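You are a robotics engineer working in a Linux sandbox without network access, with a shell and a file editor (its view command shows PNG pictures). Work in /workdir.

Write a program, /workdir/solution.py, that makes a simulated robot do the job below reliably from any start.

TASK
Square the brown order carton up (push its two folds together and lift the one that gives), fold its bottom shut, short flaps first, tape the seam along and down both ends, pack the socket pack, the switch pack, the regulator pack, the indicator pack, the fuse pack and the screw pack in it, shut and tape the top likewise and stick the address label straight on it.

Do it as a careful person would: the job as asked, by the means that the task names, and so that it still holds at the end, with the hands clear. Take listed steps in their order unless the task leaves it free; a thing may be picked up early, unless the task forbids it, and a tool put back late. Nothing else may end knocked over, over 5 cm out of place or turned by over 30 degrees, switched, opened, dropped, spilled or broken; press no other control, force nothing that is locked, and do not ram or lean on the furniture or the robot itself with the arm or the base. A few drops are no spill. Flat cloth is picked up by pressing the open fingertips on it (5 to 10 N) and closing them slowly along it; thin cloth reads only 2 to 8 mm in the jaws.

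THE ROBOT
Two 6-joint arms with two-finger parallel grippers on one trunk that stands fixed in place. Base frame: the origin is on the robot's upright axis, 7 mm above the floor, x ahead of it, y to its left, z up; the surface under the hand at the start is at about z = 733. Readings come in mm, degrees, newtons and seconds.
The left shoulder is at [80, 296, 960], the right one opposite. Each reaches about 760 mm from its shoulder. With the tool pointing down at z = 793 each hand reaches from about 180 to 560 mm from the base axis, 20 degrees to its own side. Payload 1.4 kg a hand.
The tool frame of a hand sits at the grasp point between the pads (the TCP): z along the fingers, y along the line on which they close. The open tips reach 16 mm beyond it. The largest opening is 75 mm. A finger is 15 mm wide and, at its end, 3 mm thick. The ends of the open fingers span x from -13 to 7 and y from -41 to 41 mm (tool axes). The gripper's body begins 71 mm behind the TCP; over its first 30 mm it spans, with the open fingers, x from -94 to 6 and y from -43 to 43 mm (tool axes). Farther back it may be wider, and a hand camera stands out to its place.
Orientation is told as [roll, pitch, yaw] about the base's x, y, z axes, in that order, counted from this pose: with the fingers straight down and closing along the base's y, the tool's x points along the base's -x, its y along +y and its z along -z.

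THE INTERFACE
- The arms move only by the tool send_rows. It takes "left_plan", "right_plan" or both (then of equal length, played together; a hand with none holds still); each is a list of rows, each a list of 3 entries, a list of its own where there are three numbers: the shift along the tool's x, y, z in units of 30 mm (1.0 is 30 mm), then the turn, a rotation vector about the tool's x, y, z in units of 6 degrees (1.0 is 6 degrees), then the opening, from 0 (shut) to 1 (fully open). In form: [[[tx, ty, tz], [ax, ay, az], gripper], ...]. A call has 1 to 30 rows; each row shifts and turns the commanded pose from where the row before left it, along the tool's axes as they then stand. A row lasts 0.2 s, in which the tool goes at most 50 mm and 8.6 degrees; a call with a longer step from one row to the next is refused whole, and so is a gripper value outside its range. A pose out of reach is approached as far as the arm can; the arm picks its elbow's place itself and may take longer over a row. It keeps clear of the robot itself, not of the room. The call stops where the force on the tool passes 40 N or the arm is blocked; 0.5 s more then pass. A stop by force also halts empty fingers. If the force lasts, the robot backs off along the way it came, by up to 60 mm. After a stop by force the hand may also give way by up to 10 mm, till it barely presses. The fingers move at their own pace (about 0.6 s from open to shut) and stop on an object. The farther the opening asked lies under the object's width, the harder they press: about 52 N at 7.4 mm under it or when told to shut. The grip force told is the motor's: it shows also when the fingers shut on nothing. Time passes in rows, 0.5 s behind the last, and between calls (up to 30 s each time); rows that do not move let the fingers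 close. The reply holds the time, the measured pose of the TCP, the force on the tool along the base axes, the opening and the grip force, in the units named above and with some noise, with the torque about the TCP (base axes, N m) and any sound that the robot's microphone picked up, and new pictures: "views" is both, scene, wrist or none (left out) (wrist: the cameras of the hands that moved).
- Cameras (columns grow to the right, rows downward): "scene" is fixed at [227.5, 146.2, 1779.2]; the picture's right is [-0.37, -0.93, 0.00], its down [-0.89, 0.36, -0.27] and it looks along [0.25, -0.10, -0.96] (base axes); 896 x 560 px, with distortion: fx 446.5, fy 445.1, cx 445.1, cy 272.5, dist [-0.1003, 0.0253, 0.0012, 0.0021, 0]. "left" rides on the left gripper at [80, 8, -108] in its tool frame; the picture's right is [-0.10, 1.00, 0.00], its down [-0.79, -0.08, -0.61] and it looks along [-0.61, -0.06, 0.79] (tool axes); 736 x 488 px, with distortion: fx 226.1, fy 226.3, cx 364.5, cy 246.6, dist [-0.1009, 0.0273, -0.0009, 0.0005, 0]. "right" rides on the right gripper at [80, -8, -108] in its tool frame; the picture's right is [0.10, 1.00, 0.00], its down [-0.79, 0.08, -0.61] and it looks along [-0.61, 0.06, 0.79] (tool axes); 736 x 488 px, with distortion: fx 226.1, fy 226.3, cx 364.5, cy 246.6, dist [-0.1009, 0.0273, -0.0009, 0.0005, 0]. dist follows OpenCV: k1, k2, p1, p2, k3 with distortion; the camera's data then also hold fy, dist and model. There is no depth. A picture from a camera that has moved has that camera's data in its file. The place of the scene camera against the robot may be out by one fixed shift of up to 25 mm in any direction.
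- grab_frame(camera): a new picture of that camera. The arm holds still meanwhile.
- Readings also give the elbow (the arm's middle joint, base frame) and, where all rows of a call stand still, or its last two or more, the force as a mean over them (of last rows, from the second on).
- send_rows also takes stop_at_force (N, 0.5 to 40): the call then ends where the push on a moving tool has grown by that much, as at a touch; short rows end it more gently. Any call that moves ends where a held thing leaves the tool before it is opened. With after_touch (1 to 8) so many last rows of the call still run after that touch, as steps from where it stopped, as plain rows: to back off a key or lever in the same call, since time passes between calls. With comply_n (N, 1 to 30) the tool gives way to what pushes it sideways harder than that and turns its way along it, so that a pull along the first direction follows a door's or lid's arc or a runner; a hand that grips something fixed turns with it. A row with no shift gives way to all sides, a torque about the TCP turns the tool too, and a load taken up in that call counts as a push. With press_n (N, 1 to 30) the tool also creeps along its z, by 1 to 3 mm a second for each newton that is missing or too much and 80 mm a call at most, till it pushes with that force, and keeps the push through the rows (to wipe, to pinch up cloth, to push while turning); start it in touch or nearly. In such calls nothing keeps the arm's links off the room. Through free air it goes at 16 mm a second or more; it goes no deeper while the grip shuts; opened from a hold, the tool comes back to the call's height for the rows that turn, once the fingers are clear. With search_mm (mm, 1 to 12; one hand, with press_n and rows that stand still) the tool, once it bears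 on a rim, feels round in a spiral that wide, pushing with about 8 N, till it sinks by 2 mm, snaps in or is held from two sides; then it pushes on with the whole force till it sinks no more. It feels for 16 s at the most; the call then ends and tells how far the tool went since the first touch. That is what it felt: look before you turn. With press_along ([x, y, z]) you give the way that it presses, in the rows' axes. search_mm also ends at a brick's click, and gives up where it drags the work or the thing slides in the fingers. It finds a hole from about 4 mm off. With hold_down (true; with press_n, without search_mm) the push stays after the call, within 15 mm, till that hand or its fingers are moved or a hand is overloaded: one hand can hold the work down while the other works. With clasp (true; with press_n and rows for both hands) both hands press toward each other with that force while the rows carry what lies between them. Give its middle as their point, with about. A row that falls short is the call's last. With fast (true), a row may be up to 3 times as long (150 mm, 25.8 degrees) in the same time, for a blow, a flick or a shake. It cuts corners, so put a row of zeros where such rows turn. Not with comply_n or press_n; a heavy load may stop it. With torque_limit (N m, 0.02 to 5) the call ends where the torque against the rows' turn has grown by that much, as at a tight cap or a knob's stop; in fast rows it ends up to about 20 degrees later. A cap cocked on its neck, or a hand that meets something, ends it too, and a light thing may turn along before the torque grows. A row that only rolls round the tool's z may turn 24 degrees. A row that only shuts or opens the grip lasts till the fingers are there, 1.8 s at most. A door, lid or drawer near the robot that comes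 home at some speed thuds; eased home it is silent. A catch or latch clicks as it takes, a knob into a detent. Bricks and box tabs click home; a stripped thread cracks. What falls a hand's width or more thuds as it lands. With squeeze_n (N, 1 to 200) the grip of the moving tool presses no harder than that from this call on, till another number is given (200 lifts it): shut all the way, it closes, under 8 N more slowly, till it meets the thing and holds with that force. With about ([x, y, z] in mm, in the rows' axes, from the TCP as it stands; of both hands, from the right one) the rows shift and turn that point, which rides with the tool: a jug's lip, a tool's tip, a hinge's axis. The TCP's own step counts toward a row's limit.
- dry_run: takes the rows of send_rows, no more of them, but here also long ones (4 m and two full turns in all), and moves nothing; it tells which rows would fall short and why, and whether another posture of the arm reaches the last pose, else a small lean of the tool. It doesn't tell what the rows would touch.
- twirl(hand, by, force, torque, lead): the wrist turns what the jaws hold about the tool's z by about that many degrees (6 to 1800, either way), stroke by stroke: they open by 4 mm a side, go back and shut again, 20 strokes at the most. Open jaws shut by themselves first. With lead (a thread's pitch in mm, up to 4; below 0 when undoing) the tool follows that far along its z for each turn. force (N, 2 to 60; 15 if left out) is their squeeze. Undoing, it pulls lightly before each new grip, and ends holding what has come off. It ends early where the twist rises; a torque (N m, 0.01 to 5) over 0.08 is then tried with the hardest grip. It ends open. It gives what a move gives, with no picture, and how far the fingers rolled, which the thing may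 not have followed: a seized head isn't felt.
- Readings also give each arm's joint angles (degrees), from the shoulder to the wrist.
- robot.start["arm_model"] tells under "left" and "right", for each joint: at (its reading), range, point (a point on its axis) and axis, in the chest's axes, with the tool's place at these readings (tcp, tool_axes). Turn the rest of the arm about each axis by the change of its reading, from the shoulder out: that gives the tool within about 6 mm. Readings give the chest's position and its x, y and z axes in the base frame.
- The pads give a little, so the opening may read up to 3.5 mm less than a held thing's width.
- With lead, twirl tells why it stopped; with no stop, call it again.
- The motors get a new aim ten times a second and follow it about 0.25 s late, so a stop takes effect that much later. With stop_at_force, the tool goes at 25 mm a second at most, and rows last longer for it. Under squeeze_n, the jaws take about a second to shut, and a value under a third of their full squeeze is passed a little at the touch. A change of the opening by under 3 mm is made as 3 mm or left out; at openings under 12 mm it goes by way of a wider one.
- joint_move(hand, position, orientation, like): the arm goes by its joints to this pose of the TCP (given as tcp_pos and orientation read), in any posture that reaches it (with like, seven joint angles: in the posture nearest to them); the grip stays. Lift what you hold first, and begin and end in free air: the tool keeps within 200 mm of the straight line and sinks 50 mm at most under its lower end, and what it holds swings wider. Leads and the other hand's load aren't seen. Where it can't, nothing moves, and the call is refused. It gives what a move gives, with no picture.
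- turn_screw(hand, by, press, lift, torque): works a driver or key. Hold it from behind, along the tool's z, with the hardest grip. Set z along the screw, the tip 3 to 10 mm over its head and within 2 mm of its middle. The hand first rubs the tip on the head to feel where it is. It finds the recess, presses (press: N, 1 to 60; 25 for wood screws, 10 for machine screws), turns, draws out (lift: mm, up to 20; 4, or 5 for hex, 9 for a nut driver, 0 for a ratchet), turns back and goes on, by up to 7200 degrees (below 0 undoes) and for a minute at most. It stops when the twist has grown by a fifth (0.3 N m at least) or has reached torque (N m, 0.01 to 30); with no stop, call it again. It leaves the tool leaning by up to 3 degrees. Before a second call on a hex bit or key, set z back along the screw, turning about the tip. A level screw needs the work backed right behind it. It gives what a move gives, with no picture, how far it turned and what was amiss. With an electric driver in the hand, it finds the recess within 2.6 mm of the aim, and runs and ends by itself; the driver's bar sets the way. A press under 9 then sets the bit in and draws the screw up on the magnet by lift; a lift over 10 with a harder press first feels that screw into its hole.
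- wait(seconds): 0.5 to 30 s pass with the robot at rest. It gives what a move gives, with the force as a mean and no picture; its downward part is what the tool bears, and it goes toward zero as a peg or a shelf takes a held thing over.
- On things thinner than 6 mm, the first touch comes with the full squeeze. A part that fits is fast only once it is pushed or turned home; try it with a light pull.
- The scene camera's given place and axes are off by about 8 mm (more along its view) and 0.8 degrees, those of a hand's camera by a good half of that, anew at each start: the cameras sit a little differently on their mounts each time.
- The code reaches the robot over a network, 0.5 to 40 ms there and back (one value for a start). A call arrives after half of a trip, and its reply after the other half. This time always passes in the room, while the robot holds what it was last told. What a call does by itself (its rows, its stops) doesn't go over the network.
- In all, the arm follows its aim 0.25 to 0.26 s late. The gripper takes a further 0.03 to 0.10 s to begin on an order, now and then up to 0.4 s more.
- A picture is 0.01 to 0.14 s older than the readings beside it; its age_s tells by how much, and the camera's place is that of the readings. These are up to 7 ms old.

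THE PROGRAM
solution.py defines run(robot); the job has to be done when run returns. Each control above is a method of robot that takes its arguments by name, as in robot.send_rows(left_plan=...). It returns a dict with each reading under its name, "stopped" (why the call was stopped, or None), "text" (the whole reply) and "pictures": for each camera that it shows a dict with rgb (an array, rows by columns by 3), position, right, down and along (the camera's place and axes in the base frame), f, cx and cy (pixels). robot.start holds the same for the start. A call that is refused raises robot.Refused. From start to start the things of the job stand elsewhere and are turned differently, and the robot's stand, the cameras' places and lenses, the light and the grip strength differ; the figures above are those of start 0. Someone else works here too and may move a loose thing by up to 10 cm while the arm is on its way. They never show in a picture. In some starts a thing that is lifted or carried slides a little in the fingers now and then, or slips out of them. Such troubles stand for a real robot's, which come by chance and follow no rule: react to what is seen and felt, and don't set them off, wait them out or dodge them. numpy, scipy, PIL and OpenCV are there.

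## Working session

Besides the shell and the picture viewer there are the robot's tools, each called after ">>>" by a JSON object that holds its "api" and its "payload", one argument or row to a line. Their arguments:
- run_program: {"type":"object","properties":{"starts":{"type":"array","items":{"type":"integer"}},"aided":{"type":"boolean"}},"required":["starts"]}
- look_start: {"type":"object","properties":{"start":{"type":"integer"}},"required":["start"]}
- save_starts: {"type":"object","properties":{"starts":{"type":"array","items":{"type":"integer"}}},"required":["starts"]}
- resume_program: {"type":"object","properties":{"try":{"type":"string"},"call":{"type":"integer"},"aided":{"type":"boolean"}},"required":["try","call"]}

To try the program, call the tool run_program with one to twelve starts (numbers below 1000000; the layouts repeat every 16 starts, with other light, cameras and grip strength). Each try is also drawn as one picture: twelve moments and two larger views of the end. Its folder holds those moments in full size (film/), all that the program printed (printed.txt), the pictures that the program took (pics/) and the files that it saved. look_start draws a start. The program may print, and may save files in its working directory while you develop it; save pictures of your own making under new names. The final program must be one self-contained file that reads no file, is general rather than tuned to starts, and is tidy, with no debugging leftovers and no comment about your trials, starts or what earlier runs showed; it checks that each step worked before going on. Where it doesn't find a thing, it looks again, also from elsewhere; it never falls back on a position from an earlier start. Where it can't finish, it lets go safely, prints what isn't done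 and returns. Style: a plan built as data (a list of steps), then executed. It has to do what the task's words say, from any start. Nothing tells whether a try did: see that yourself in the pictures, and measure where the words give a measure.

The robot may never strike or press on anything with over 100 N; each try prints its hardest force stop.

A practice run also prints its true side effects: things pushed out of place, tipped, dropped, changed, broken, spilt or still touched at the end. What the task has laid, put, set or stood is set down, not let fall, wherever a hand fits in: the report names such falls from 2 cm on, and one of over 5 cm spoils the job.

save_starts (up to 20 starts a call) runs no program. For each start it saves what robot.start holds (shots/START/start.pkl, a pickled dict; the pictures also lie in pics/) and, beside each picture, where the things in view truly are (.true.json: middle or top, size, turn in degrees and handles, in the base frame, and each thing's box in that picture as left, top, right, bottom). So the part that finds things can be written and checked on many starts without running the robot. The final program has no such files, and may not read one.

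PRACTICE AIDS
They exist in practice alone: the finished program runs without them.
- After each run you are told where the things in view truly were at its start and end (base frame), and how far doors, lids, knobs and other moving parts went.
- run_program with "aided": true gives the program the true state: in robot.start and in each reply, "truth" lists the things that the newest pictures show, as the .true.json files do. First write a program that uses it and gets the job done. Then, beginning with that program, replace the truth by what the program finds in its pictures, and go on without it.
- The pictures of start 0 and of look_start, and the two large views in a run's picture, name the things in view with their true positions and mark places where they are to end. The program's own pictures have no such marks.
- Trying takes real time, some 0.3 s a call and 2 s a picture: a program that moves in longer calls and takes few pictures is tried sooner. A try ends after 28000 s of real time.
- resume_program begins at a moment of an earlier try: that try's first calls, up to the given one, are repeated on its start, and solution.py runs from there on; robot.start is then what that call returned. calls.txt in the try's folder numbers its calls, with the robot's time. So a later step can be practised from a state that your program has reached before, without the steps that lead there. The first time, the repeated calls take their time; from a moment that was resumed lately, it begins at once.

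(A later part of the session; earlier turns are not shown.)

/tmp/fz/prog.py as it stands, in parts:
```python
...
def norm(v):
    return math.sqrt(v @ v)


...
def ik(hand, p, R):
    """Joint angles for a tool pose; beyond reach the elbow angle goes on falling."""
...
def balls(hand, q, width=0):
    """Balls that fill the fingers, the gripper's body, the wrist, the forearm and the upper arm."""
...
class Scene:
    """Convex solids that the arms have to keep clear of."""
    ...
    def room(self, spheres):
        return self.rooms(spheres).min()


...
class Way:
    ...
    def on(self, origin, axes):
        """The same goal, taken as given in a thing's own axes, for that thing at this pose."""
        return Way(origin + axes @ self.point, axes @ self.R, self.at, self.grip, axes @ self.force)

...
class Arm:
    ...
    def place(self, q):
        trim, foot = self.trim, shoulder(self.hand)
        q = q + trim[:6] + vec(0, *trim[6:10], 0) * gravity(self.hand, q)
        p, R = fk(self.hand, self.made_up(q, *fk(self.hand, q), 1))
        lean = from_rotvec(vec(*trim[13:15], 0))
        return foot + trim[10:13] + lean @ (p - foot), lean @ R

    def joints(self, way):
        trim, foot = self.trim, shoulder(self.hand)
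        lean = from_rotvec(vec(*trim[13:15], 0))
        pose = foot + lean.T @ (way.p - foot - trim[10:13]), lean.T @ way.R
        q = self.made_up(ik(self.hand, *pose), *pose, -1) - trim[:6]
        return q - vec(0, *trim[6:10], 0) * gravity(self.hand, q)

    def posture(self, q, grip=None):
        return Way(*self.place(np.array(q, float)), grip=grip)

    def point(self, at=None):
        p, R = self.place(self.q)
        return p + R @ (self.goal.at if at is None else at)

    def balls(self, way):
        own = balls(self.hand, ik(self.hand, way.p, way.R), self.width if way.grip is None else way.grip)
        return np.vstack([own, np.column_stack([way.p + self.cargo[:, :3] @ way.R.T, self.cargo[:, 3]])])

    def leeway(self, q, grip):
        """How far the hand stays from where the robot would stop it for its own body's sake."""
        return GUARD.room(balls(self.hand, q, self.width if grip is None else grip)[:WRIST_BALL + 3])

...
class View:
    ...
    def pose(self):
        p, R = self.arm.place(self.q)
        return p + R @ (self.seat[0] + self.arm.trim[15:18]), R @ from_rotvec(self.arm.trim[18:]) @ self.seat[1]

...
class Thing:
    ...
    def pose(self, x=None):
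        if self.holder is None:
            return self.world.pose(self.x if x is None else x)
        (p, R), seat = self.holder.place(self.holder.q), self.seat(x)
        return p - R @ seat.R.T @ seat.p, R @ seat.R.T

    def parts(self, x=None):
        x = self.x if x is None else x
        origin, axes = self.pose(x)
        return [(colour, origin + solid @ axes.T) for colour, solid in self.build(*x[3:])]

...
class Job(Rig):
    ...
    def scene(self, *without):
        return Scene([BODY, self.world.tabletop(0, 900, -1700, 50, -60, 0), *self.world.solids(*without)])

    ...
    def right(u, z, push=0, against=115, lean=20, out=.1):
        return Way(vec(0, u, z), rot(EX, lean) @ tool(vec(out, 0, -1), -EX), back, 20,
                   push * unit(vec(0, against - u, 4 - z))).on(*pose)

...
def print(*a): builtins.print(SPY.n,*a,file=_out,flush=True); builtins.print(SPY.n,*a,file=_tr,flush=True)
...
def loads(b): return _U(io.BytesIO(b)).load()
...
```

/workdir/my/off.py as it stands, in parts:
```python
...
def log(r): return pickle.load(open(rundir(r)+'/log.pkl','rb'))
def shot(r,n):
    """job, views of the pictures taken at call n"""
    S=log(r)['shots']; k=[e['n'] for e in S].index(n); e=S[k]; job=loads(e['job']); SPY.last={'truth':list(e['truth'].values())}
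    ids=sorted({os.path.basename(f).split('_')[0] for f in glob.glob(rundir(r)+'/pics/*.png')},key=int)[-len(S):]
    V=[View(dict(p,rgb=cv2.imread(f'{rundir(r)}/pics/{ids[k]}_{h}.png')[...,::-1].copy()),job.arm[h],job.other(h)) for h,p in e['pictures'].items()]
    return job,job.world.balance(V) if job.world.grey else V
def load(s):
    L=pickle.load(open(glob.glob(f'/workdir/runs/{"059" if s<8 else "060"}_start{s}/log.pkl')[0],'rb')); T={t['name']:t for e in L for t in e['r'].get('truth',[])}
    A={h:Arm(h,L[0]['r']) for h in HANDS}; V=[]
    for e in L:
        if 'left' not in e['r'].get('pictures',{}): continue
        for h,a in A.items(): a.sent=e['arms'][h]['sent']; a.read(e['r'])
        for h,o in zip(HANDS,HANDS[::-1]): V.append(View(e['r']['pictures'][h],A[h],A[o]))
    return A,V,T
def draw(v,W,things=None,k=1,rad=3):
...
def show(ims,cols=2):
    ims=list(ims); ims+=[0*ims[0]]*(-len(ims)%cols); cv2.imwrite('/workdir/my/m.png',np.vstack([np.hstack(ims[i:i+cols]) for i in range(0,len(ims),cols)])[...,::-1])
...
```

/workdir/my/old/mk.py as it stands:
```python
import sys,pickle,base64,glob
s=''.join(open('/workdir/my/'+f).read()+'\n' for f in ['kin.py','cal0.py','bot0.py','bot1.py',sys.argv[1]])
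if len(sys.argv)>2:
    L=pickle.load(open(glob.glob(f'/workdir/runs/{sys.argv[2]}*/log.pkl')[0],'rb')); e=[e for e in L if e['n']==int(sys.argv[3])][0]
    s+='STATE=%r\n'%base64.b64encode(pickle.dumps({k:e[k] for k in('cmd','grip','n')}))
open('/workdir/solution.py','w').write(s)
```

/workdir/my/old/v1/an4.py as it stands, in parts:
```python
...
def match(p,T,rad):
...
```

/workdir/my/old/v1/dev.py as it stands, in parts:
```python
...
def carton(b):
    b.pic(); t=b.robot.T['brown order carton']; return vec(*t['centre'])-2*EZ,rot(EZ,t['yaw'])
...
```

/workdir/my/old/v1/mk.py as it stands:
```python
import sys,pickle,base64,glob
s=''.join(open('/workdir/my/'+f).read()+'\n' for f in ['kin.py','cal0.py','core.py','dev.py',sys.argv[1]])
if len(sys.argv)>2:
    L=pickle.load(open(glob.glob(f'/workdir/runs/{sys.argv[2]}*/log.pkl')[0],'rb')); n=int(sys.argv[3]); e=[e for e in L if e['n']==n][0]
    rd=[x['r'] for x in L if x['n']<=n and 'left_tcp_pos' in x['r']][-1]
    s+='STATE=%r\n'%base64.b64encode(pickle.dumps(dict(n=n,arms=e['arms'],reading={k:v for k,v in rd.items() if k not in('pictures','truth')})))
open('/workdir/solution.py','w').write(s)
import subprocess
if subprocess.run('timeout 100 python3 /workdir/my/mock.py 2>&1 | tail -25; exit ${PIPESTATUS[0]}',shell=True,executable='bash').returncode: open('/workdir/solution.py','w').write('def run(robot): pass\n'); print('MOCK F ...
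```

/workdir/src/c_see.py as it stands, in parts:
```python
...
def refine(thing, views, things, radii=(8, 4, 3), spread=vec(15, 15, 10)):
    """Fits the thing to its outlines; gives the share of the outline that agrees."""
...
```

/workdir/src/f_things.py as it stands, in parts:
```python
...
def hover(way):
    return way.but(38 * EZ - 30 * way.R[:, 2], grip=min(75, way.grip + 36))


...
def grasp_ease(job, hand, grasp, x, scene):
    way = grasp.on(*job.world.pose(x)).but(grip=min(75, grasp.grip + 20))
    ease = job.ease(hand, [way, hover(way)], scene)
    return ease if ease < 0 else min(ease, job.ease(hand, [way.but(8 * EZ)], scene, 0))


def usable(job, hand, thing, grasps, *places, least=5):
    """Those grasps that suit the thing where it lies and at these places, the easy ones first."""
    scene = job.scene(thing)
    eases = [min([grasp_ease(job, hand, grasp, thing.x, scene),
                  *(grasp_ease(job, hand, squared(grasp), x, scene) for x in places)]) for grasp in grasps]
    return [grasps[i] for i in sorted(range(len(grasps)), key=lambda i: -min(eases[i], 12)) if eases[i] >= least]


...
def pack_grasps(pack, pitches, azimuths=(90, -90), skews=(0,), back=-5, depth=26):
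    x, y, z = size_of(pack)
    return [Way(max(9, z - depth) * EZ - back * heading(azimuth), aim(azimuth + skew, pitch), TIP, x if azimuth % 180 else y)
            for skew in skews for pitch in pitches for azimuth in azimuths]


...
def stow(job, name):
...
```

```bash
cd /workdir; cat runs/097_start148/trace.txt | cut -c1-170 | awk '$1>=29' | grep -v "see \(label\|tape\)" | head -60; sed -n 78,86p runs/097_start148/calls.txt | cut -c1-250
```

```text
29   gauge [-2 1 -0 6] corner [178 797 6] station [425 17 0] [1 -0 -0] [1 0 1] [-0 -0 -0] [-0 -0 1] [0 -0 1] [0 1 -0] [1 1 -0] [0 -0 -0] [-1 -1 0]
29 == 1 move the tape gun aside t48 real 347
29   park [352 -300 264]
32      reach -0.4 1.6 1.1 lw2
34    took tape gun miss [-1 2 -0] width 21.8 held err [-2 3 1]
36    down [1 -2 -1] held err [-2 3 -1]
40 == 2 move the packs aside t100 real 392
40   stage regulator pack [405 363 -30] [513 531 27]
42    see regulator [406 364 -30] d [1 1 1] 0.71 err [1 1 0] 
43      reach -0.2 -0.3 1.5 lw2
45    took regulator pack miss [-1 -1 -1] width 48.9 held err [2 -3 -0]
47    down [1 3 2] held err [1 1 1]
50 == 3 slide the flat carton to the middle t122 real 415
52    see carton [527 208 -74 2] d [-1 -1 0] 0.81  
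58    see carton [425 113 -9 2] d [0 26 -9] 0.82  lw2
63    see carton [423 96 -2 2] d [-2 9 -2] 0.81  lw2
63 == 4 bring the packs within reach t158 real 451
63   stage socket pack [413 600 67] [445 612 -51]
65    see socket [415 601 66] d [2 1 -1] 0.72 err [2 1 1] 
66      reach -0.8 3.3 1.0 lw2
68    took socket pack miss [-1 3 0] width 60.6 held err [2 -3 1]
70    down [1 2 1] held err [4 2 1]
73   stage screw pack [612 566 -25] [568 300 0]
75    see screw [615 574 -23] d [3 9 2] 0.37 err [2 8 2] 
75   !limit left [-24 82 19 45 108 34] [617 579 763]
76      reach 11.1 4.3 30.9 lw2
76   !landed [11 4 31]
76   !limit left [-23 79 21 46 109 35] [616 576 776]
79    see screw [623 577 -25] d [7 2 -2] 0.21 err [9 11 0] 
81    see screw [615 566 -25] d [-1 -8 -2] 0.73 err [1 -0 0] 
82 bring the packs within reach: the left hand is held up
94    see carton [423 96 -2 2] d [-0 0 -0] 0.77  
94    see socket [441 616 -50] d [-6 1 1] 0.83 err [-1 0 1] 
94    see switch [408 462 36] d [-1 -0 -0] 0.82 err [-0 -0 0] 
94    see regulator [513 532 27] d [-1 -1 -0] 0.76 err [-0 0 -0] 
94    see indicator [583 444 58] d [0 -1 1] 0.82 err [1 0 1] 
94    see fuse [287 395 74] d [0 -1 -0] 0.73 err [1 -1 -0] 
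94    see screw [612 565 -25] d [-3 -0 0] 0.80 err [-2 -1 0] 
94   stage screw pack [612 565 -25] [568 300 0]
96    see screw [616 577 -25] d [4 12 0] 0.41 err [2 11 1] 
96   !limit left [-24 82 18 44 107 32] [618 581 763]
97      reach 10.5 3.8 28.4 
97   !landed [11 4 28]
97   !limit left [-24 80 21 46 108 33] [616 579 776]
99 bring the packs within reach: the left hand is held up
111    see carton [422 97 -2 2] d [-0 1 0] 0.81  
111    see socket [441 616 -50] d [-0 0 0] 0.84 err [-1 1 1] 
111    see switch [408 462 36] d [-0 0 -0] 0.85 err [-0 -0 0] 
111    see regulator [513 533 27] d [0 0 1] 0.78 err [-0 0 0] 
111    see indicator [583 445 57] d [-0 0 -0] 0.83 err [0 1 0] 
111    see fuse [285 395 75] d [-2 0 1] 0.77 err [-1 -1 1] 
111    see screw [612 566 -25] d [-4 -11 -0] 0.82 err [-2 -0 0] 
111   stage screw pack [612 566 -25] [568 300 0]
113    see screw [616 577 -25] d [4 11 -0] 0.40 err [2 11 0] 
113   !limit left [-24 82 19 45 107 32] [618 582 763]
114      reach 9.8 3.7 27.4 
114   !landed [10 4 27]
114   !limit left [-24 80 21 46 108 33] [616 579 776]
117    see screw [626 584 -25] d [10 7 -0] 0.25 err [12 18 -0] 
119    see screw [614 566 -25] d [-2 -11 0] 0.76 err [1 -0 0] 
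78 191.1 s send_rows
79 191.8 s send_rows
80 194.4 s send_rows
81 195.2 s send_rows
82 197.8 s send_rows
83 198.8 s send_rows
84 200.2 s send_rows
85 201.0 s joint_move
86 201.7 s joint_move
```

```bash
cd /workdir; awk '$1>=165 && $1<=245' runs/097_start145/trace.txt | grep -v "see \(label\|tape\|sock\|swi\|reg\|ind\|fuse\|screw\)" | cut -c1-150 | sed 's/ lw8[0-9]//'; echo; awk '$1>=278 && $1<=287' runs/097_start149/trace.txt | cut -c1-250
```

```text
166    span 227 lw90
167    turned [0 1 -1] [-0 2 0] [428 121 887] [425 -103 889] turn 88
171    see carton [425 9 -1 91 0 0 0 -0] d [0 -1 -1] 0.81 err [1 -0 -1] lw91
171 == 7 set the carton for the bottom flaps t393 real 703
171 == 8 fold the short bottom flaps t393 real 703
174      fold 10.0 3.0 3.0 -0.9 -2.3 57.2 1.1 59.8 0.7 lw91 lb11 rb10
175      fold 22.0 2.8 2.8 4.8 3.1 53.7 -1.1 53.1 -2.5 lw91 lb18 rb16
176      fold 34.0 3.4 3.3 3.3 3.0 53.4 -1.5 52.8 -0.9 lw91 lb30 rb27
177      fold 46.0 3.8 3.8 2.1 -0.1 53.7 -1.0 53.8 -0.0 lw91 lb42 rb41
178      fold 58.0 4.1 3.9 1.8 0.7 53.8 -1.0 54.7 -0.1 lw91 lb55 rb52
179      fold 70.0 4.3 4.0 1.1 -0.5 53.7 -1.6 55.0 0.2 lw91 lb70 rb68
180      fold 82.0 4.5 3.9 -2.4 -0.7 53.0 -2.0 55.3 0.1 lw91 lb87 rb82
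181      fold 94.0 4.1 3.8 -0.6 -3.5 52.4 -2.2 55.4 -0.2 lw91 lb98 rb99
182      fold 106.0 4.0 3.3 -4.3 -2.0 57.9 2.9 60.5 2.0 lw91 lb113 rb109
183      fold 118.0 3.4 3.0 -1.7 -0.6 58.0 1.6 60.5 2.5 lw91 lb123 rb120
184      fold 130.0 3.1 2.9 -1.1 -0.5 58.2 0.4 61.4 2.9 lw91 lb134 rb132
185      fold 142.0 3.0 2.8 -0.2 -0.1 59.4 0.2 60.8 2.6 lw91 lb144 rb144
186      fold 149.0 2.9 2.8 -0.9 0.3 58.7 0.5 60.3 2.3 lw91 lb152 rb151
186    held [3 3] [150 149] lw91 lb152 rb151
190    see carton [425 8 -0 91 91 91 0 -0] d [0 -0 0] 0.76 err [2 -1 -0] lw91 lb92 rb92 ft2
190 == 9 turn the carton for the bottom seam t452 real 775
193   !route left 0 (0, 3, 4, 1) [16, 16] [210 181 1138]
195    see carton [450 -11 40 91 90 90 0 -0] d [-3 0 -1] 0.58 err [0 -0 -0] lb92 rb92
197   !route right -2 (0, 3, 10, 1) [16, 16] [206 -194 1138]
199    see carton [458 -12 59 90 90 90 0 -0] d [2 -1 1] 0.60 err [2 -3 0] lb92 rb92
199 == 10 fold the long bottom flaps t491 real 814
202      fold 10.0 5.0 5.0 -4.7 -0.7 55.3 3.5 55.9 1.9 bb9 lb92 rb92 fb10
203      fold 22.0 4.6 4.6 5.1 2.2 55.3 1.6 56.0 1.7 bb12 lb92 rb92 fb17
204      fold 34.0 5.2 5.1 11.7 1.6 55.9 0.6 56.1 1.8 bb18 lb92 rb92 fb32
205      fold 46.0 6.4 5.9 7.3 -0.8 57.2 0.1 55.1 1.9 bb36 lb92 rb92 fb48
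206      fold 58.0 7.2 6.1 2.9 -3.2 51.6 -1.5 58.2 1.7 bb47 lb92 rb92 fb67
207      fold 70.0 7.5 5.7 9.1 -9.0 54.4 -2.5 55.0 3.4 bb46 lb92 rb92 fb83
208      fold 82.0 8.7 4.5 15.0 -8.9 50.5 -6.6 54.5 3.4 bb44 lb92 rb92 fb90
209      fold 88.0 10.9 3.2 18.7 -3.6 49.4 -7.6 55.6 2.8 bb42 lb92 rb92 fb90
210      fold 88.0 13.7 2.7 17.3 -4.0 47.3 -8.4 55.5 2.5 bb38 lb92 rb92 fb90
211      fold 88.0 14.0 2.1 17.3 -4.2 47.1 -8.5 56.1 2.6 bb38 lb92 rb92 fb90
211 fold the long bottom flaps: a flap does not give
223    see carton [437 -43 61 89 90 90 24 49] d [-22 -30 2] 0.63 err [2 -0 -1] rb92 fb50
227    see carton [450 -11 57 89 90 90 24 50] d [-3 -0 -0] 0.61 err [2 -2 1] bb23 lb92 rb92 fb50
229    see carton [449 -10 57 88 90 90 24 49] d [-1 1 1] 0.59 err [0 -1 1] bb23 lb92 rb92 fb50
232      fold 33.9 5.0 5.0 -10.7 -5.8 61.3 3.4 50.2 3.0 bb27 lb92 rb92 fb54
233      fold 45.9 3.7 3.9 -3.9 -6.1 63.8 3.7 53.0 2.8 bb32 lb92 rb92 fb64
234      fold 57.9 3.0 3.0 3.7 -4.3 65.6 2.7 55.7 1.2 bb37 lb92 rb92 fb72
235      fold 69.9 3.4 2.6 10.8 -3.9 68.3 0.8 56.9 0.8 bb42 lb92 rb92 fb79
236      fold 81.9 4.9 2.1 17.5 -3.0 57.8 -5.4 56.8 0.9 bb42 lb92 rb92 fb86
237      fold 81.9 7.5 1.7 16.2 -3.8 56.4 -6.3 57.4 1.2 bb41 lb92 rb92 fb86
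238      fold 81.9 9.9 1.2 12.8 -3.2 55.6 -6.8 58.9 0.8 bb39 lb92 rb92 fb85
239      fold 81.9 11.8 1.0 12.0 -1.5 55.4 -6.8 59.7 0.0 bb39 lb92 rb92 fb83
240      fold 81.9 13.5 1.0 11.6 -1.4 55.4 -7.1 59.7 -0.0 bb39 lb92 rb92 fb83
241      fold 81.9 14.0 1.0 9.0 -1.4 53.6 -7.1 59.7 0.0 bb38 lb92 rb92 fb83
242      fold 88.0 14.0 1.0 -65.1 3.4 99.8 35.8 62.1 -0.7 bb22 lb92 rb92 fb81 bt-2
242 fold the long bottom flaps: a finger slid off its flap

279    span 231 lw87 bb90 lb90 rb92
280    turned [5 3 1] [-3 0 0] [427 147 821] [423 -77 821] turn -91
284    see carton [428 29 -2 91 0 0 0 0] d [3 1 -2] 0.71 err [0 -5 0] lw87
284 == 15 pack the socket pack t683 real 1086
285   >> ['stopped in row 16 (right hand): the force on the tool passed its limit at 40 N (the readings are from after the stop); the commanded pose is now the m']
285 pack the socket pack: stopped in row 16 (right hand): the force on the tool passed its limit at 40 N (the readings are from after the stop); the commanded pose is now the measured one
```

```bash
cd /workdir; cat my/off.py; cat my/v1.py | head -20; cat my/mk.py; ls runs/097_start149 runs/097_start149/film; grep -h "force on the tool" runs/0[7-9]*/out.txt runs/0[7-9]*/printed.txt | grep -v ">>" | cut -c1-110
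```

```text
"""offline loader"""
import pickle,glob,sys,time,os
sys.path.insert(0,'/workdir/my'); os.makedirs('/tmp/off',exist_ok=True); os.chdir('/tmp/off')
for f in sorted(glob.glob('/workdir/src/*.py'))+['/workdir/my/dev.py']: exec(compile(open(f).read(),f,'exec'))
from builtins import print
SPY=types.SimpleNamespace(n=0,last={})
def rundir(r): return glob.glob(f'/workdir/runs/{r}')[0]
def log(r): return pickle.load(open(rundir(r)+'/log.pkl','rb'))
def shot(r,n):
    """job, views of the pictures taken at call n"""
    S=log(r)['shots']; k=[e['n'] for e in S].index(n); e=S[k]; job=loads(e['job']); SPY.last={'truth':list(e['truth'].values())}
    ids=sorted({os.path.basename(f).split('_')[0] for f in glob.glob(rundir(r)+'/pics/*.png')},key=int)[-len(S):]
    V=[View(dict(p,rgb=cv2.imread(f'{rundir(r)}/pics/{ids[k]}_{h}.png')[...,::-1].copy()),job.arm[h],job.other(h)) for h,p in e['pictures'].items()]
    return job,job.world.balance(V) if job.world.grey else V
def load(s):
    L=pickle.load(open(glob.glob(f'/workdir/runs/{"059" if s<8 else "060"}_start{s}/log.pkl')[0],'rb')); T={t['name']:t for e in L for t in e['r'].get('truth',[])}
    A={h:Arm(h,L[0]['r']) for h in HANDS}; V=[]
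    for e in L:
        if 'left' not in e['r'].get('pictures',{}): continue
        for h,a in A.items(): a.sent=e['arms'][h]['sent']; a.read(e['r'])
        for h,o in zip(HANDS,HANDS[::-1]): V.append(View(e['r']['pictures'][h],A[h],A[o]))
    return A,V,T
def draw(v,W,things=None,k=1,rad=3):
    i=cv2.resize(v.rgb,None,fx=k,fy=k,interpolation=cv2.INTER_CUBIC); eye=v.pose()[0]
    for t in things or W.things:
        for c,sd in t.parts():
            C=sd.reshape(-1,3)
            for a,b in outline(sd,eye):
                P=(v.project(np.linspace(C[a],C[b],8))+.5)*k-.5; P=P[abs(P).max(1)<3000]
                if len(P)>1: cv2.polylines(i,[(P*16).astype(np.int32)],False,(0,255,255),1,cv2.LINE_AA,4)
        if rad:
            for r in edges(v,t,W.things,rad)[0][2]: cv2.circle(i,tuple(((r[:2]/r[2]*v.focus+v.middle+.5)*k).astype(int).tolist()),2,(255,0,255),-1)
    return i
def show(ims,cols=2):
    ims=list(ims); ims+=[0*ims[0]]*(-len(ims)%cols); cv2.imwrite('/workdir/my/m.png',np.vstack([np.hstack(ims[i:i+cols]) for i in range(0,len(ims),cols)])[...,::-1])
def mockjob(L):
    job=Job(types.SimpleNamespace(start=pickle.load(open(f'/workdir/shots/{L}/start.pkl','rb')))); W=job.world
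    W.level,X,tr,W.board.x,W.corner=pickle.load(open(f'/tmp/cal{L}.pkl','rb'))
    for t,x in zip(W.things,X): t.x=x
    for a,x in zip(W.arms.values(),tr): a.trim=x
    job.station=choose_station(W); return job
def freefit(v,W):
    p0,R0=v.pose(); best=(-1,)
    things=[t for t in W.things if not t.holder]; C=[t.corners() for t in things]
    for s in ((0,0,0),(12,0,0),(12,0,-12),(0,0,-12),(22,0,-5)):
        x=vec(*s,0,0,0)
        for rad in (14,9,6,4,3):
            v.pose=lambda x=x:(p0+x[:3],from_rotvec(x[3:])@R0)
            M=[edges(v,t,W.things,rad)[0] for t in things]
            x,r=solve(lambda x:np.concatenate([misses((p0+x[:3],from_rotvec(x[3:])@R0),c,m) for c,m in zip(C,M)]),x,vec(15,15,15,3,3,3),max(.8,rad/5),3,np.zeros(6))
        best=max(best,(np.exp(-r*r/2).sum(),list(x)))
    x=vec(*best[1]); v.pose=lambda:(p0+x[:3],from_rotvec(x[3:])@R0); tcp=v.arm.place(v.q)[0]
    return round(best[0]),x,x[:3]+(from_rotvec(x[3:])-np.eye(3))@(tcp-p0)
def plot(x,Y,title='',w=420,h=250):
    im=np.full((h,w,3),255,np.uint8); Y=np.array(Y).reshape(len(x),-1); lo,hi=min(Y.min(),0),max(Y.max(),0); x0,x1=min(x),max(x)
    X=lambda v:int(35+(v-x0)/(x1-x0+1e-9)*(w-45)); Z=lambda v:int(h-20-(v-lo)/(hi-lo+1e-9)*(h-40))
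    def ticks(a,b): st=min(s for s in (.1,.2,.5,1,2,5,10,20,50,100,200,500) if (b-a)/s<8); return np.arange(math.ceil(a/st)*st,b+1e-9,st)
    for t in ticks(lo,hi): cv2.line(im,(35,Z(t)),(w,Z(t)),(215,215,215) if t else (120,120,120)); cv2.putText(im,'%g'%round(t,1),(2,Z(t)+4),0,.4,(0,0,0))
    for t in ticks(x0,x1): cv2.line(im,(X(t),15),(X(t),h-15),(215,215,215)); cv2.putText(im,'%g'%round(t,1),(X(t)-10,h-3),0,.4,(0,0,0))
    for y,c in zip(Y.T,((255,0,0),(0,160,0),(0,0,255),(200,150,0))):
        for a,b in zip(x,y): cv2.circle(im,(X(a),Z(b)),2,c,-1)
    cv2.putText(im,title,(40,12),0,.45,(0,0,0)); return im
from off import *
r=sys.argv[1]; ims=[]
for a in sys.argv[2:]:
    n,h=int(a[:-1]),a[-1]; job,V=shot(r,n)
    for v in V:
        if v.arm.hand[0]==h.lower(): ims.append(draw(v,job.world,rad=0) if h.isupper() else v.rgb.copy())
show(ims)
"""mk.py [last=N] [tries=N] [from=run_start:step,...] [extra=file] [mock=layouts] | final"""
import sys,pickle,base64,glob,subprocess
A=dict(a.split('=') if '=' in a else (a,1) for a in sys.argv[1:])
s=''.join(open(f).read() for f in sorted(glob.glob('/workdir/src/*.py')))
if 'final' in A:
    s=''.join(l for l in s.splitlines(True) if not l.rstrip().endswith('#DEV')); compile(s,'s','exec'); open('/workdir/solution.py','w').write(s); sys.exit()
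s+=open('/workdir/my/dev.py').read()+'LAST=%s\n'%A.get('last',99)
if 'tries' in A: s+='TRIES=%s\n'%A['tries']
if 'first' in A: s+='FIRST=%s\n'%A['first']
if 'extra' in A: s+=open('/workdir/my/'+A['extra']).read()
for k in A['from'].split(',') if 'from' in A else []:
    r,i=k.split(':'); st=[x for x in pickle.load(open(f'/workdir/runs/{r}/log.pkl','rb'))['states'] if x['next']==int(i)][0]
    s+='STATES.append(%r)\n'%base64.b64encode(pickle.dumps(st)); print('resume',r,'call',st['n'])
compile(s,'s','exec'); open('/workdir/solution.py','w').write(s)
if 'mock' in A: subprocess.run('OMP_NUM_THREADS=1 timeout 500 python3 /workdir/my/mock.py '+A['mock'].replace(',',' '),shell=True)
runs/097_start149:
calls.txt
film
film.png
log.pkl
out.txt
pics
printed.txt
solution.py
trace.txt

runs/097_start149/film:
00_0s.png
01_37s.png
02_102s.png
03_148s.png
04_214s.png
05_298s.png
06_472s.png
07_649s.png
08_896s.png
09_1061s.png
10_1242s.png
11_1431s.png
368 pack the indicator pack: stopped in row 1 (left hand): the force on the tool passed its limit at 49 N (the
564 lay the address label on: stopped in row 2 (right hand): the force on the tool passed its limit at 40 N (t
343 pack the fuse pack: stopped in row 2 (left hand): the force on the tool passed its limit at 50 N (the read
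132 bring the packs within reach: stopped in row 17 (left hand): the force on the tool passed its limit at 58 
107 bring the packs within reach: stopped in row 22 (left hand): the force on the tool passed its limit at 40 
285 pack the socket pack: stopped in row 16 (right hand): the force on the tool passed its limit at 40 N (the 
put the tape gun back: stopped in row 8 (right hand): the force on the tool passed its limit at 42 N (the read
```

```bash
cd /workdir; sed -n 60,206p src/a_kin.py; cat > /tmp/t1.py <<'E'
import sys; sys.path.insert(0,'/workdir/my')
from off import *
st=[s for s in log('097_start149')['states'] if s['next']==15][0]
job=loads(st['job']); print(job.right.trim.round(1).tolist()); print(job.world.gun.x,job.world.carton.x,job.station)
def play(paths,**k):
    for h,p in paths.items():
        if h=='right':
            a=job.arm[h]; print(a.q_goal)
            for i,w in enumerate(p):
                q=a.joints(w); B=a.balls(w)
                print(i+1,q,w.p,round(a.leeway(q,w.grip)),{t.name[:4]:round(Scene([s for _,s in t.parts()]).room(B)) for t in job.world.things[:3]})
    raise SystemExit
job.play=play
stow(job,'socket pack')
E
python3 /tmp/t1.py; sed -n 284,290p runs/097_start149/calls.txt; awk '$1>=285 && $1<=305' runs/097_start149/trace.txt | cut -c1-120 | tail -15
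```

```text
def angle(R, S):
    return norm(rotvec(R @ S.T))


def from_rpy(rpy):
    return rot(EZ, rpy[2]) @ rot(EY, rpy[1]) @ rot(EX, rpy[0]) @ DOWN


def tool(z, x):
    """Tool axes with the fingers along z and the camera on the side of x."""
    z = unit(z)
    y = unit(cross(z, x))
    return np.array([cross(y, z), y, z]).T


def aim(azimuth, pitch, roll=0):
    """Tool axes with the fingers pitched below a compass direction, camera underneath."""
    e, (c, s) = heading(azimuth), cs(pitch)
    return tool(e * c - EZ * s, -e * s - EZ * c) @ rot(EZ, roll)


def rectangle(x0, x1, y0, y1):
    return np.array([(x0, y0), (x1, y0), (x1, y1), (x0, y1)], float)


def disc(x, y, radius, sides=20):
    return np.array([vec(x, y) + radius * vec(*cs(360 * i / sides)) for i in range(sides)])


def prism(outline, low, high):
    """Corners of a convex prism: the lower ring, then the upper."""
    return np.array([[(*corner, z) for corner in outline] for z in (low, high)], float)


def block(x0, x1, y0, y1, z0=0, z1=1):
    return prism(rectangle(x0, x1, y0, y1), z0, z1)


def faces(solid):
    """Outward normals and offsets of a prism's sides, bottom and top."""
    low, high = solid
    sides = np.cross(np.roll(low, -1, 0) - low, high - low)
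    end = cross(low[1] - low[0], low[2] - low[1])
    normals, points = np.vstack([sides, end, end]), np.vstack([low, low[0], high[0]])
    outward = np.sign(((points - solid.mean((0, 1))) * normals).sum(1))
    normals = normals * (outward / np.linalg.norm(normals, axis=1))[:, None]
    return normals, (normals * points).sum(1)


def pierced(planes, origin, rays):
    """Which rays from the origin meet a convex solid."""
    normals, offsets = planes
    rate = rays @ normals.T
    reach = (offsets - normals @ origin) / np.where(abs(rate) < 1e-9, 1e-9, rate)
    return np.where(rate < -1e-9, reach, 0).max(-1) < np.where(rate > -1e-9, reach, np.inf).min(-1)


def first_good(rated, enough):
    """Of pairs of a rating and a choice, the first that is good enough, or else the best."""
    best = (-np.inf, None)
    for pair in rated:
        best = max(best, pair, key=lambda entry: entry[0])
        if best[0] >= enough:
            break
    return best


def solve(residuals, x, spread, noise, rounds=3, centre=None):
    """Robust Gauss-Newton fit, each parameter tied to its centre with the given spread."""
    x = np.array(x, float)
    centre = x.copy() if centre is None else centre
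    for _ in range(rounds):
        r = residuals(x) / noise
        J = np.array([residuals(x + step) / noise - r for step in np.diag(spread) * 1e-3]) * 1e3
        weighted = J / (1 + r * r)
        x -= spread * np.linalg.solve(weighted @ J.T + np.eye(len(x)), weighted @ r + (x - centre) / spread)
    return x, residuals(x)


# ---------------------------------------------------------------- the arm's build

Q_LOW = vec(-148, -88, 22, -88, 4, -118)
Q_MAX = vec(173, 118, 175, 88, 178, 118)
UPPER, FORE, FORE_BEND, WRIST, HAND, CRANK = 264.0, 252.24, 13.76, 74.0, 166.3, 44.0
TIP = vec(0, 0, 15)
PAD = vec(5, 0, 15)
CAMERA = vec(80, 0, -108)


def shoulder(hand):
    return vec(60, 300 * SIDE[hand], 960)


def chain(hand, q):
    """The tool's place and axes, and a point on each joint's axis with that axis."""
    s = SIDE[hand]
    out, across = heading(-s * q[0]), heading(90 - s * q[0])
    upper, fore, link = (out * cs(t)[1] + EZ * cs(t)[0] for t in (q[1], q[1] + q[2] - FORE_BEND, q[1] + q[2] + q[3]))
    root = shoulder(hand) + 20 * out
    elbow = root + UPPER * upper
    cuff = elbow + FORE * fore
    wrist = cuff + WRIST * link
    z, hinge = link * cs(q[4])[1] - s * across * cs(q[4])[0], cross(across, link)
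    x = hinge * cs(q[5])[0] - s * cross(z, hinge) * cs(q[5])[1]
    return (wrist + HAND * z + CRANK * x, np.array([x, cross(z, x), z]).T,
            np.array([shoulder(hand), root, elbow, cuff, wrist, wrist]),
            np.array([-s * EZ, across, across, across, -s * hinge, -s * z]))


def fk(hand, q):
    return chain(hand, q)[:2]


def ik(hand, p, R):
    """Joint angles for a tool pose; beyond reach the elbow angle goes on falling."""
    s, x, z = SIDE[hand], R[:, 0], R[:, 2]
    wrist = p - HAND * z - CRANK * x - shoulder(hand)
    azimuth = bearing(wrist)
    out, across = heading(azimuth), heading(azimuth + 90)
    tilt = bearing((z[2], z @ out))
    c, n = cs(tilt)
    hinge = out * c - EZ * n
    u, v = wrist @ out - 20 - WRIST * n, wrist[2] - WRIST * c
    length = math.hypot(u, v)
    bend = math.degrees(math.acos(max(-1, min(1, (length ** 2 - UPPER ** 2 - FORE ** 2) / (2 * UPPER * FORE)))))
    lift = bearing((v, u)) - bearing((UPPER + FORE * cs(bend)[0], FORE * cs(bend)[1]))
    return vec(-s * azimuth, lift, bend + FORE_BEND - max(0, length - UPPER - FORE),
               wrap(tilt - lift - bend - FORE_BEND),
               90 + s * math.degrees(math.asin(max(-1, min(1, z @ across)))),
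               -s * bearing((x @ hinge, x @ cross(z, hinge))))


def gravity(hand, q):
    """The torque (N m) that the arm's own weight puts on each joint."""
    _, R, (_, root, elbow, cuff, wrist, _), axes = chain(hand, q)
    weight, moment, torque = 1.1, 62.5 * R[:, 2], np.zeros(6)
    for joint, mass, span in ((4, 0, NOTHING), (3, .47, wrist - cuff), (2, .98, cuff - elbow), (1, 1.47, elbow - root)):
        moment = moment + (weight + mass / 2) * span
        weight += mass
        torque[joint] = 9.81e-3 * cross(EZ, moment) @ axes[joint]
    return torque


def joint_torques(hand, q, force, at):
    p, R, points, axes = chain(hand, q)
    return (np.cross(p + R @ at - points, force) * axes).sum(1) / 1000
[-1.1, -0.3, 0.6, -7.3, -0.4, 1.8, 0.0, 0.1, 0.3, 1.0, -7.1, -1.2, 3.7, -0.1, -1.0, 0.7, -1.0, -1.0, -0.4, -0.5, 0.0]
[366 -335 -87] [428 29 -2 91 0 0 0 0] [425 28 0]
[38 -1 84 74 87 -6]
1 [35 -0 89 65 81 -8] [308 -87 1069] 124 {'cart': 122, 'tape': 215, 'labe': 231}
2 [31 -0 94 55 75 -10] [329 -81 1054] 145 {'cart': 108, 'tape': 215, 'labe': 217}
3 [28 0 100 46 68 -12] [349 -79 1041] 155 {'cart': 95, 'tape': 214, 'labe': 204}
4 [24 0 105 37 62 -14] [365 -81 1029] 138 {'cart': 85, 'tape': 214, 'labe': 194}
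5 [21 1 110 27 56 -16] [379 -86 1019] 134 {'cart': 75, 'tape': 194, 'labe': 173}
6 [17 1 116 18 49 -18] [389 -94 1010] 150 {'cart': 68, 'tape': 172, 'labe': 151}
7 [14 1 121 9 43 -21] [395 -104 1003] 156 {'cart': 61, 'tape': 151, 'labe': 134}
8 [10 2 126 -1 37 -23] [396 -117 996] 146 {'cart': 55, 'tape': 133, 'labe': 121}
9 [7 2 131 -10 30 -25] [393 -130 990] 133 {'cart': 50, 'tape': 117, 'labe': 111}
10 [7 8 133 -18 30 -25] [401 -129 959] 135 {'cart': 31, 'tape': 87, 'labe': 103}
11 [7 14 135 -26 30 -25] [405 -129 928] 132 {'cart': 30, 'tape': 63, 'labe': 100}
12 [7 20 137 -34 30 -25] [404 -129 897] 109 {'cart': 31, 'tape': 33, 'labe': 80}
13 [7 26 139 -42 30 -25] [400 -129 868] 105 {'cart': 31, 'tape': 13, 'labe': 71}
14 [7 32 142 -50 30 -25] [393 -130 840] 96 {'cart': 32, 'tape': 12, 'labe': 77}
284 683.1 s send_rows
285 687.3 s send_rows
286 688.0 s send_rows
287 689.4 s send_rows
288 690.1 s joint_move
289 690.9 s joint_move
290 694.4 s send_rows
285   >> ['stopped in row 16 (right hand): the force on the tool passed its limit at 40 N (the readings are from after t
285 pack the socket pack: stopped in row 16 (right hand): the force on the tool passed its limit at 40 N (the readings a
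297    see carton [429 29 -2 92 0 0 0 0] d [0 -0 0] 0.72 err [1 -5 0] 
297    see tape [362 -337 -86] d [-4 -2 1] 0.61  
297    see label [509 -345 -16] d [0 -1 0] 0.79 err [0 -3 0] 
297    see socket [535 483 -69] d [-2 0 0] 0.80 err [-1 1 1] 
297    see switch [345 401 18] d [0 0 -0] 0.81 err [-1 -0 -1] 
297    see regulator [363 707 54] d [2 -5 180] 0.79 err [-0 -1 0] 
297    see indicator [446 647 -46] d [-1 -3 2] 0.79 err [-0 0 2] 
297    see fuse [508 562 -58] d [-4 2 3] 0.71 err [-0 1 3] 
297    see screw [579 299 -1] d [-3 -2 -0] 0.73 err [-1 -1 1] 
301    see carton [412 74 -1 92 0 0 0 0] d [2 -1 -1] 0.80 err [1 -4 -1] lw87
303    see socket [535 482 -69] d [0 -1 -0] 0.72 err [-1 1 0] 
304      reach 0.5 1.6 3.5 lw87
```

```bash
cd /workdir; sed -n 135,246p src/c_see.py; cat > /tmp/t1.py <<'E'
import sys; sys.path.insert(0,'/workdir/my')
from off import *
ims=[]
for n in (75,79):
    job,V=shot('097_start148',n); W=job.world; p=W.packs[5]; print(p.x)
    print(refine(p,V,W.things,(12,6,3)),p.x)
    ims.append(draw(V[0],W,[p],k=3)[480:1080,800:1400])
show(ims)
E
python3 /tmp/t1.py
```

```text
    return [(a, b) if cross(rays[a], rays[b]) @ rays.mean(0) < 0 else (b, a) for i in range(n)
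            for a, b, other in ((i, (i + 1) % n, n), (n + i, n + (i + 1) % n, n + 1), (i, n + i, (i - 1) % n))
            if front[i] != front[other]]


def edges(view, thing, things, radius):
    """Where the thing's outline truly runs: the two corners of each edge and a ray that touches it.
    Also gives the number of outline points that were in sight."""
    eye, found, first, tried = view.pose()[0], [np.zeros((0, 5))], 0, 0
    parts = thing.parts()
    hiding = [faces(solid) for other in things if other is not thing for _, solid in other.parts()]
    for colour, solid in parts:
        corners, start = solid.reshape(-1, 3), first
        first += len(corners)
        spots = [(i, j, t) for i, j in outline(solid, eye) for length in [norm(corners[i] - corners[j])] if length > 8
                 for t in np.linspace(0, 1, int(length / (5 + length / 30)) + 2)[1:-1]]
        if not colour or not spots:
            continue
        i, j, t = map(np.array, zip(*spots))
        along = corners[j] - corners[i]
        points = corners[i] + t[:, None] * along
        outward = np.cross(along, points - eye)
        outward *= (np.sign(((points - corners.mean(0)) * outward).sum(1)) / np.linalg.norm(outward, axis=1))[:, None]
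        pixels = view.project(points)
        keep = lookup(view.free, pixels[None])[0] > .5
        if not keep.any():
            continue
        for planes in hiding + [faces(other) for shade, other in parts if shade and other is not solid]:
            keep &= ~pierced(planes, eye, points + 2 * outward - eye)
        tried += keep.sum()
        normals = (view.project(points + along * 1e-3) - pixels)[:, ::-1] * (1, -1)
        normals *= (np.sign(((view.project(points + outward) - pixels) * normals).sum(1))
                    / (np.linalg.norm(normals, axis=1) + 1e-12))[:, None]
        scale = np.clip(np.linalg.norm(points - eye, axis=1, keepdims=True) / 226, .25, 1)
        good, true = crossings(view, colour, pixels, normals, round(radius / scale.mean()))
        found.append(np.column_stack([start + i, start + j, scale * view.rays(true)])[keep & good])
    found = np.vstack(found)
    return (found[:, 0].astype(int), found[:, 1].astype(int), found[:, 2:]), tried


def crossings(view, colour, pixels, normals, radius):
    """Along each normal: whether the colour gives way to something grey, and exactly where."""
    steps = np.arange(-radius - 4, radius + 4.1, .5)
    lines = pixels[:, None] + steps[:, None] * normals[:, None]
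    total = np.cumsum(lookup(view.mask[colour], lines), 1)
    drop = (2 * total[:, 8:-8] - total[:, 2:-14] - total[:, 14:-2]) / 6 * (1 - .004 * abs(steps[8:-8]))
    near = np.take_along_axis(lines, (drop.argmax(1)[:, None] + np.arange(1, 16))[..., None], 1)
    shades = lookup(view.rgb, near) / view.grey
    inside, outside = shades[:, :3].mean(1), shades[:, -3:].mean(1) + 1e-6
    good = (drop.max(1) > (.08 if colour == "white" else .7)) & (lookup(view.free, near).min(1) > .5)
    telling = inside - outside
    telling -= .95 * outside * ((telling * outside).sum(1) / (outside ** 2).sum(1))[:, None]
    share = np.einsum("nkc,nc->nk", shades[:, 2:-2] - outside[:, None], telling)
    share = np.clip(share / (((inside - outside) * telling).sum(1)[:, None] + 1e-9), 0, 1)
    return good & (outside.min(1) > .68 * outside.max(1)), near[:, 2] + normals * (share.sum(1)[:, None] / 2 - .25)


def misses(pose, corners, match):
    """How far the matched rays pass outside their edges: in pixels or, from close by, in millimetres."""
    (eye, axes), (i, j, rays) = pose, match
    normals = np.cross(corners[i] - eye, corners[j] - eye)
    return 226 * (normals * (rays @ axes.T)).sum(1) / np.linalg.norm(normals, axis=1)


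def refine(thing, views, things, radii=(8, 4, 3), spread=vec(15, 15, 10)):
    """Fits the thing to its outlines; gives the share of the outline that agrees."""
    start = thing.x.copy()
    for radius in radii:
        found = [(view.pose(), *edges(view, thing, things, radius)) for view in views]

        def residuals(x):
            corners = thing.corners(x)
            return np.concatenate([misses(pose, corners, match) for pose, match, _ in found])

        thing.x, r = solve(residuals, thing.x, spread, max(.8, radius / 5), centre=start)
    return float(np.exp(-r * r / 3).sum() / (15 + sum(tried for *_, tried in found)))


def cover(thing, views, colour, steps):
    """Shifts, turns and folds a large thing until it covers the most of its colour and the least else."""
    worth = [cv2.resize(2 * view.mask[colour].astype(np.float32) - view.free, None, fx=.25, fy=.25,
                        interpolation=cv2.INTER_AREA) / 255 for view in views]
    start = thing.x.copy()

    def score(x):
        solids, total = np.array([solid.reshape(-1, 3) for _, solid in thing.parts(x)]), 0
        for view, chart in zip(views, worth):
            shadow = np.zeros(chart.shape, np.uint8)
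            for pixels in np.clip(4 * view.project(solids) - 6, -1e4, 1e4).astype(np.int32):
                cv2.fillConvexPoly(shadow, cv2.convexHull(pixels), 1, shift=4)
            total += chart[shadow > 0].sum()
        return total - 15 * (abs(x - start) / steps).sum()

    best = score(start)
    for scale in (1, 1, 1, 1, 1, .5, .5, .5, .25, .25, .12):
        for step in scale * np.vstack([sign * np.diag(steps)[steps > 1] for sign in (1, -1)]):
            value = score(thing.x + step)
            if value > best:
                best, thing.x = value, thing.x + step
    return best


CELL = 4
GRID = np.stack(np.meshgrid(np.arange(40, 960, CELL), np.arange(-840, 960, CELL), 0, indexing="ij"), -1)[:, :, 0]


def paint(chart, points, value, origin=GRID[0, 0]):
    """Fills the hull of some points on a chart of the table."""
    cells = (points.reshape(-1, 3) - origin)[:, 1::-1] / CELL
    cv2.fillConvexPoly(chart, cv2.convexHull((16 * cells).astype(np.int32)), value, shift=4)


[612 566 -25]
0.3717023630400176 [615 574 -23]
[615 574 -23]
0.20953563885962756 [623 577 -25]
```

View /workdir/my/m.png

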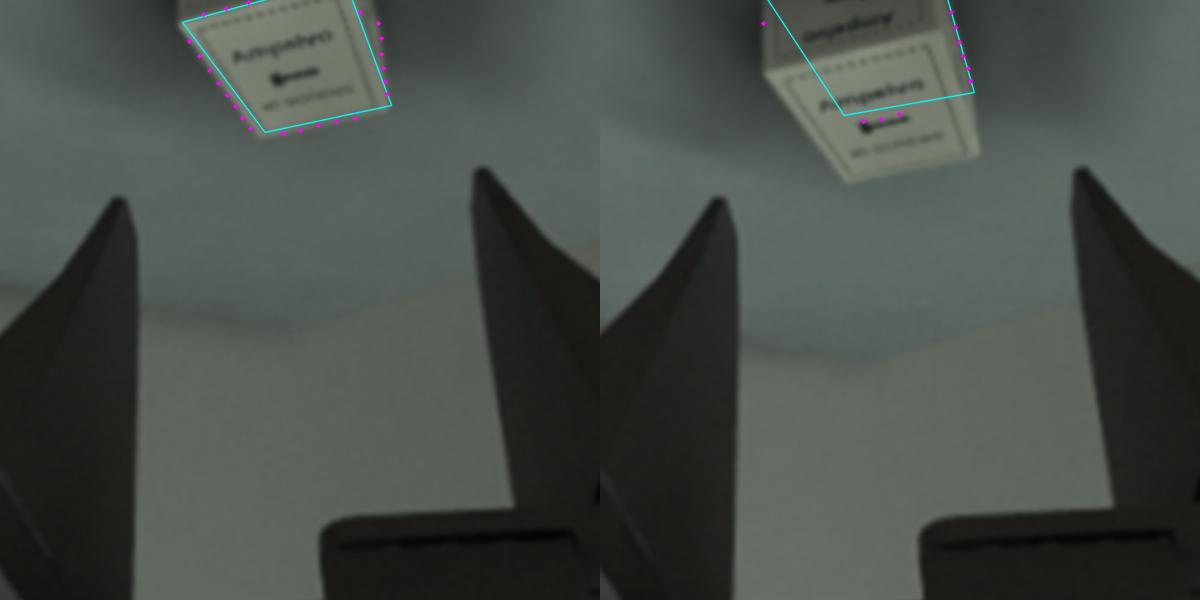

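```bash
cd /workdir; cat > /tmp/t1.py <<'E'
import sys; sys.path.insert(0,'/workdir/my')
from off import *
job,V=shot('097_start148',75); W=job.world; p=W.packs[5]; a=job.left
print(a.trim.round(1).tolist()); print('q',a.q,'true',ik('left',*a.place(a.q)), 'goal',a.goal.point,a.point())
G=usable(job,"left",p,pack_grasps(p,(85,70,58,48,100,112),(90,-90,0,180))+pack_grasps(p,(70,58,48),skews=(12,-12)))
sc=job.scene(p)
for g in G:
    w=g.on(*p.pose()); print(round(grasp_ease(job,'left',g,p.x,sc)),round(57.3*math.asin(-w.R[2,2])),a.joints(w),ik('left',w.p,w.R),a.joints(hover(w)), 'roundtrip',a.posture(a.joints(w)).p-w.p,a.posture(a.joints(hover(w))).p-hover(w).p)
# statistics: close-up error against elbow angle
rows=[]
for f in sorted(glob.glob('/workdir/runs/09[367]_*/log.pkl')+glob.glob('/workdir/runs/08[5-7]_*/log.pkl')):
    import re
    T={}
    for l in open(f.replace('log.pkl','trace.txt')):
        m=re.match(r'(\d+) +see (socket|switch|regulator|indicator|fuse|screw) .*\] ([\d.]+) err \[(.*?)\]',l)
        if m: T.setdefault(int(m[1]),[]).append((m[2],float(m[3]),np.array(m[4].split(),float)))
    for e in pickle.load(open(f,'rb'))['shots']:
        if e['n'] in T and len(T[e['n']])==1 and list(e.get('pictures',{}))==['left']:
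            try: j=loads(e['job'])
            except Exception: continue
            a=j.left; n,fit,err=T[e['n']][0]
            rows.append((a.q[2],ik('left',*a.place(a.q))[2],a.trim[3],fit*100,norm(err[:2]),norm(a.point()-a.goal.point)))
R=np.array(rows); R=R[R[:,4]<40]; print(len(R))
for r in R[np.argsort(np.minimum(R[:,0],R[:,1]))][:32]: print(r)
for lo,hi in((0,35),(35,45),(45,55),(55,70),(70,180)):
    m=(np.minimum(R[:,0],R[:,1])>=lo)&(np.minimum(R[:,0],R[:,1])<hi); print(lo,hi,m.sum(),np.percentile(R[m,4],(50,90,100)),np.percentile(R[m,3],(0,10,50)))
E
python3 /tmp/t1.py
```

```text
[-0.4, 0.3, -0.0, 4.7, -2.1, -7.7, 0.0, 0.0, 0.2, 0.8, 0.8, 0.6, -1.9, -0.2, -1.3, 2.7, 0.6, -3.2, 0.0, -0.2, 0.0]
q [-23 63 43 40 108 34] true [-23 67 34 50 105 27] goal [605 557 827] [606 561 832]
15 58 [-23 73 38 36 108 33] [-23 78 29 45 105 26] [-22 64 43 41 108 34] roundtrip [3 3 6] [-1 1 1]
6 48 [-22 61 68 9 113 31] [-22 64 60 18 110 24] [-21 51 73 15 114 32] roundtrip [-0 0 -0] [-0 -0 -0]
917
[30 10 2 37 6 7]
[32 11 2 47 5 6]
[32 11 2 49 3 6]
[36 12 2 62 1 5]
[36 12 2 70 2 3]
[36 13 2 61 1 8]
[38 14 2 70 3 6]
[37 15 2 72 1 8]
[36 15 4 40 13 12]
[39 17 2 72 2 6]
[31 18 2 71 1 4]
[33 20 4 37 15 15]
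[29 20 2 48 8 17]
[39 21 2 72 1 3]
[38 21 2 71 1 7]
[40 22 2 72 0 3]
[35 22 2 72 2 3]
[32 22 5 25 22 5]
[41 23 2 72 1 3]
[32 23 5 21 14 9]
[29 23 1 71 1 1]
[39 23 2 72 0 3]
[35 24 2 68 1 2]
[34 24 2 72 1 4]
[33 24 2 72 1 4]
[37 24 2 68 1 5]
[34 24 4 40 10 11]
[32 25 2 72 3 3]
[34 25 5 44 12 10]
[35 26 5 25 8 3]
[36 26 2 72 1 3]
[37 26 2 72 2 7]
0 35 116 [2 10 22] [21 40 70]
35 45 115 [2 4 16] [32 59 70]
45 55 71 [2 4 6] [19 60 70]
55 70 152 [3 4 7] [29 56 69]
70 180 463 [2 4 13] [17 51 67]
```

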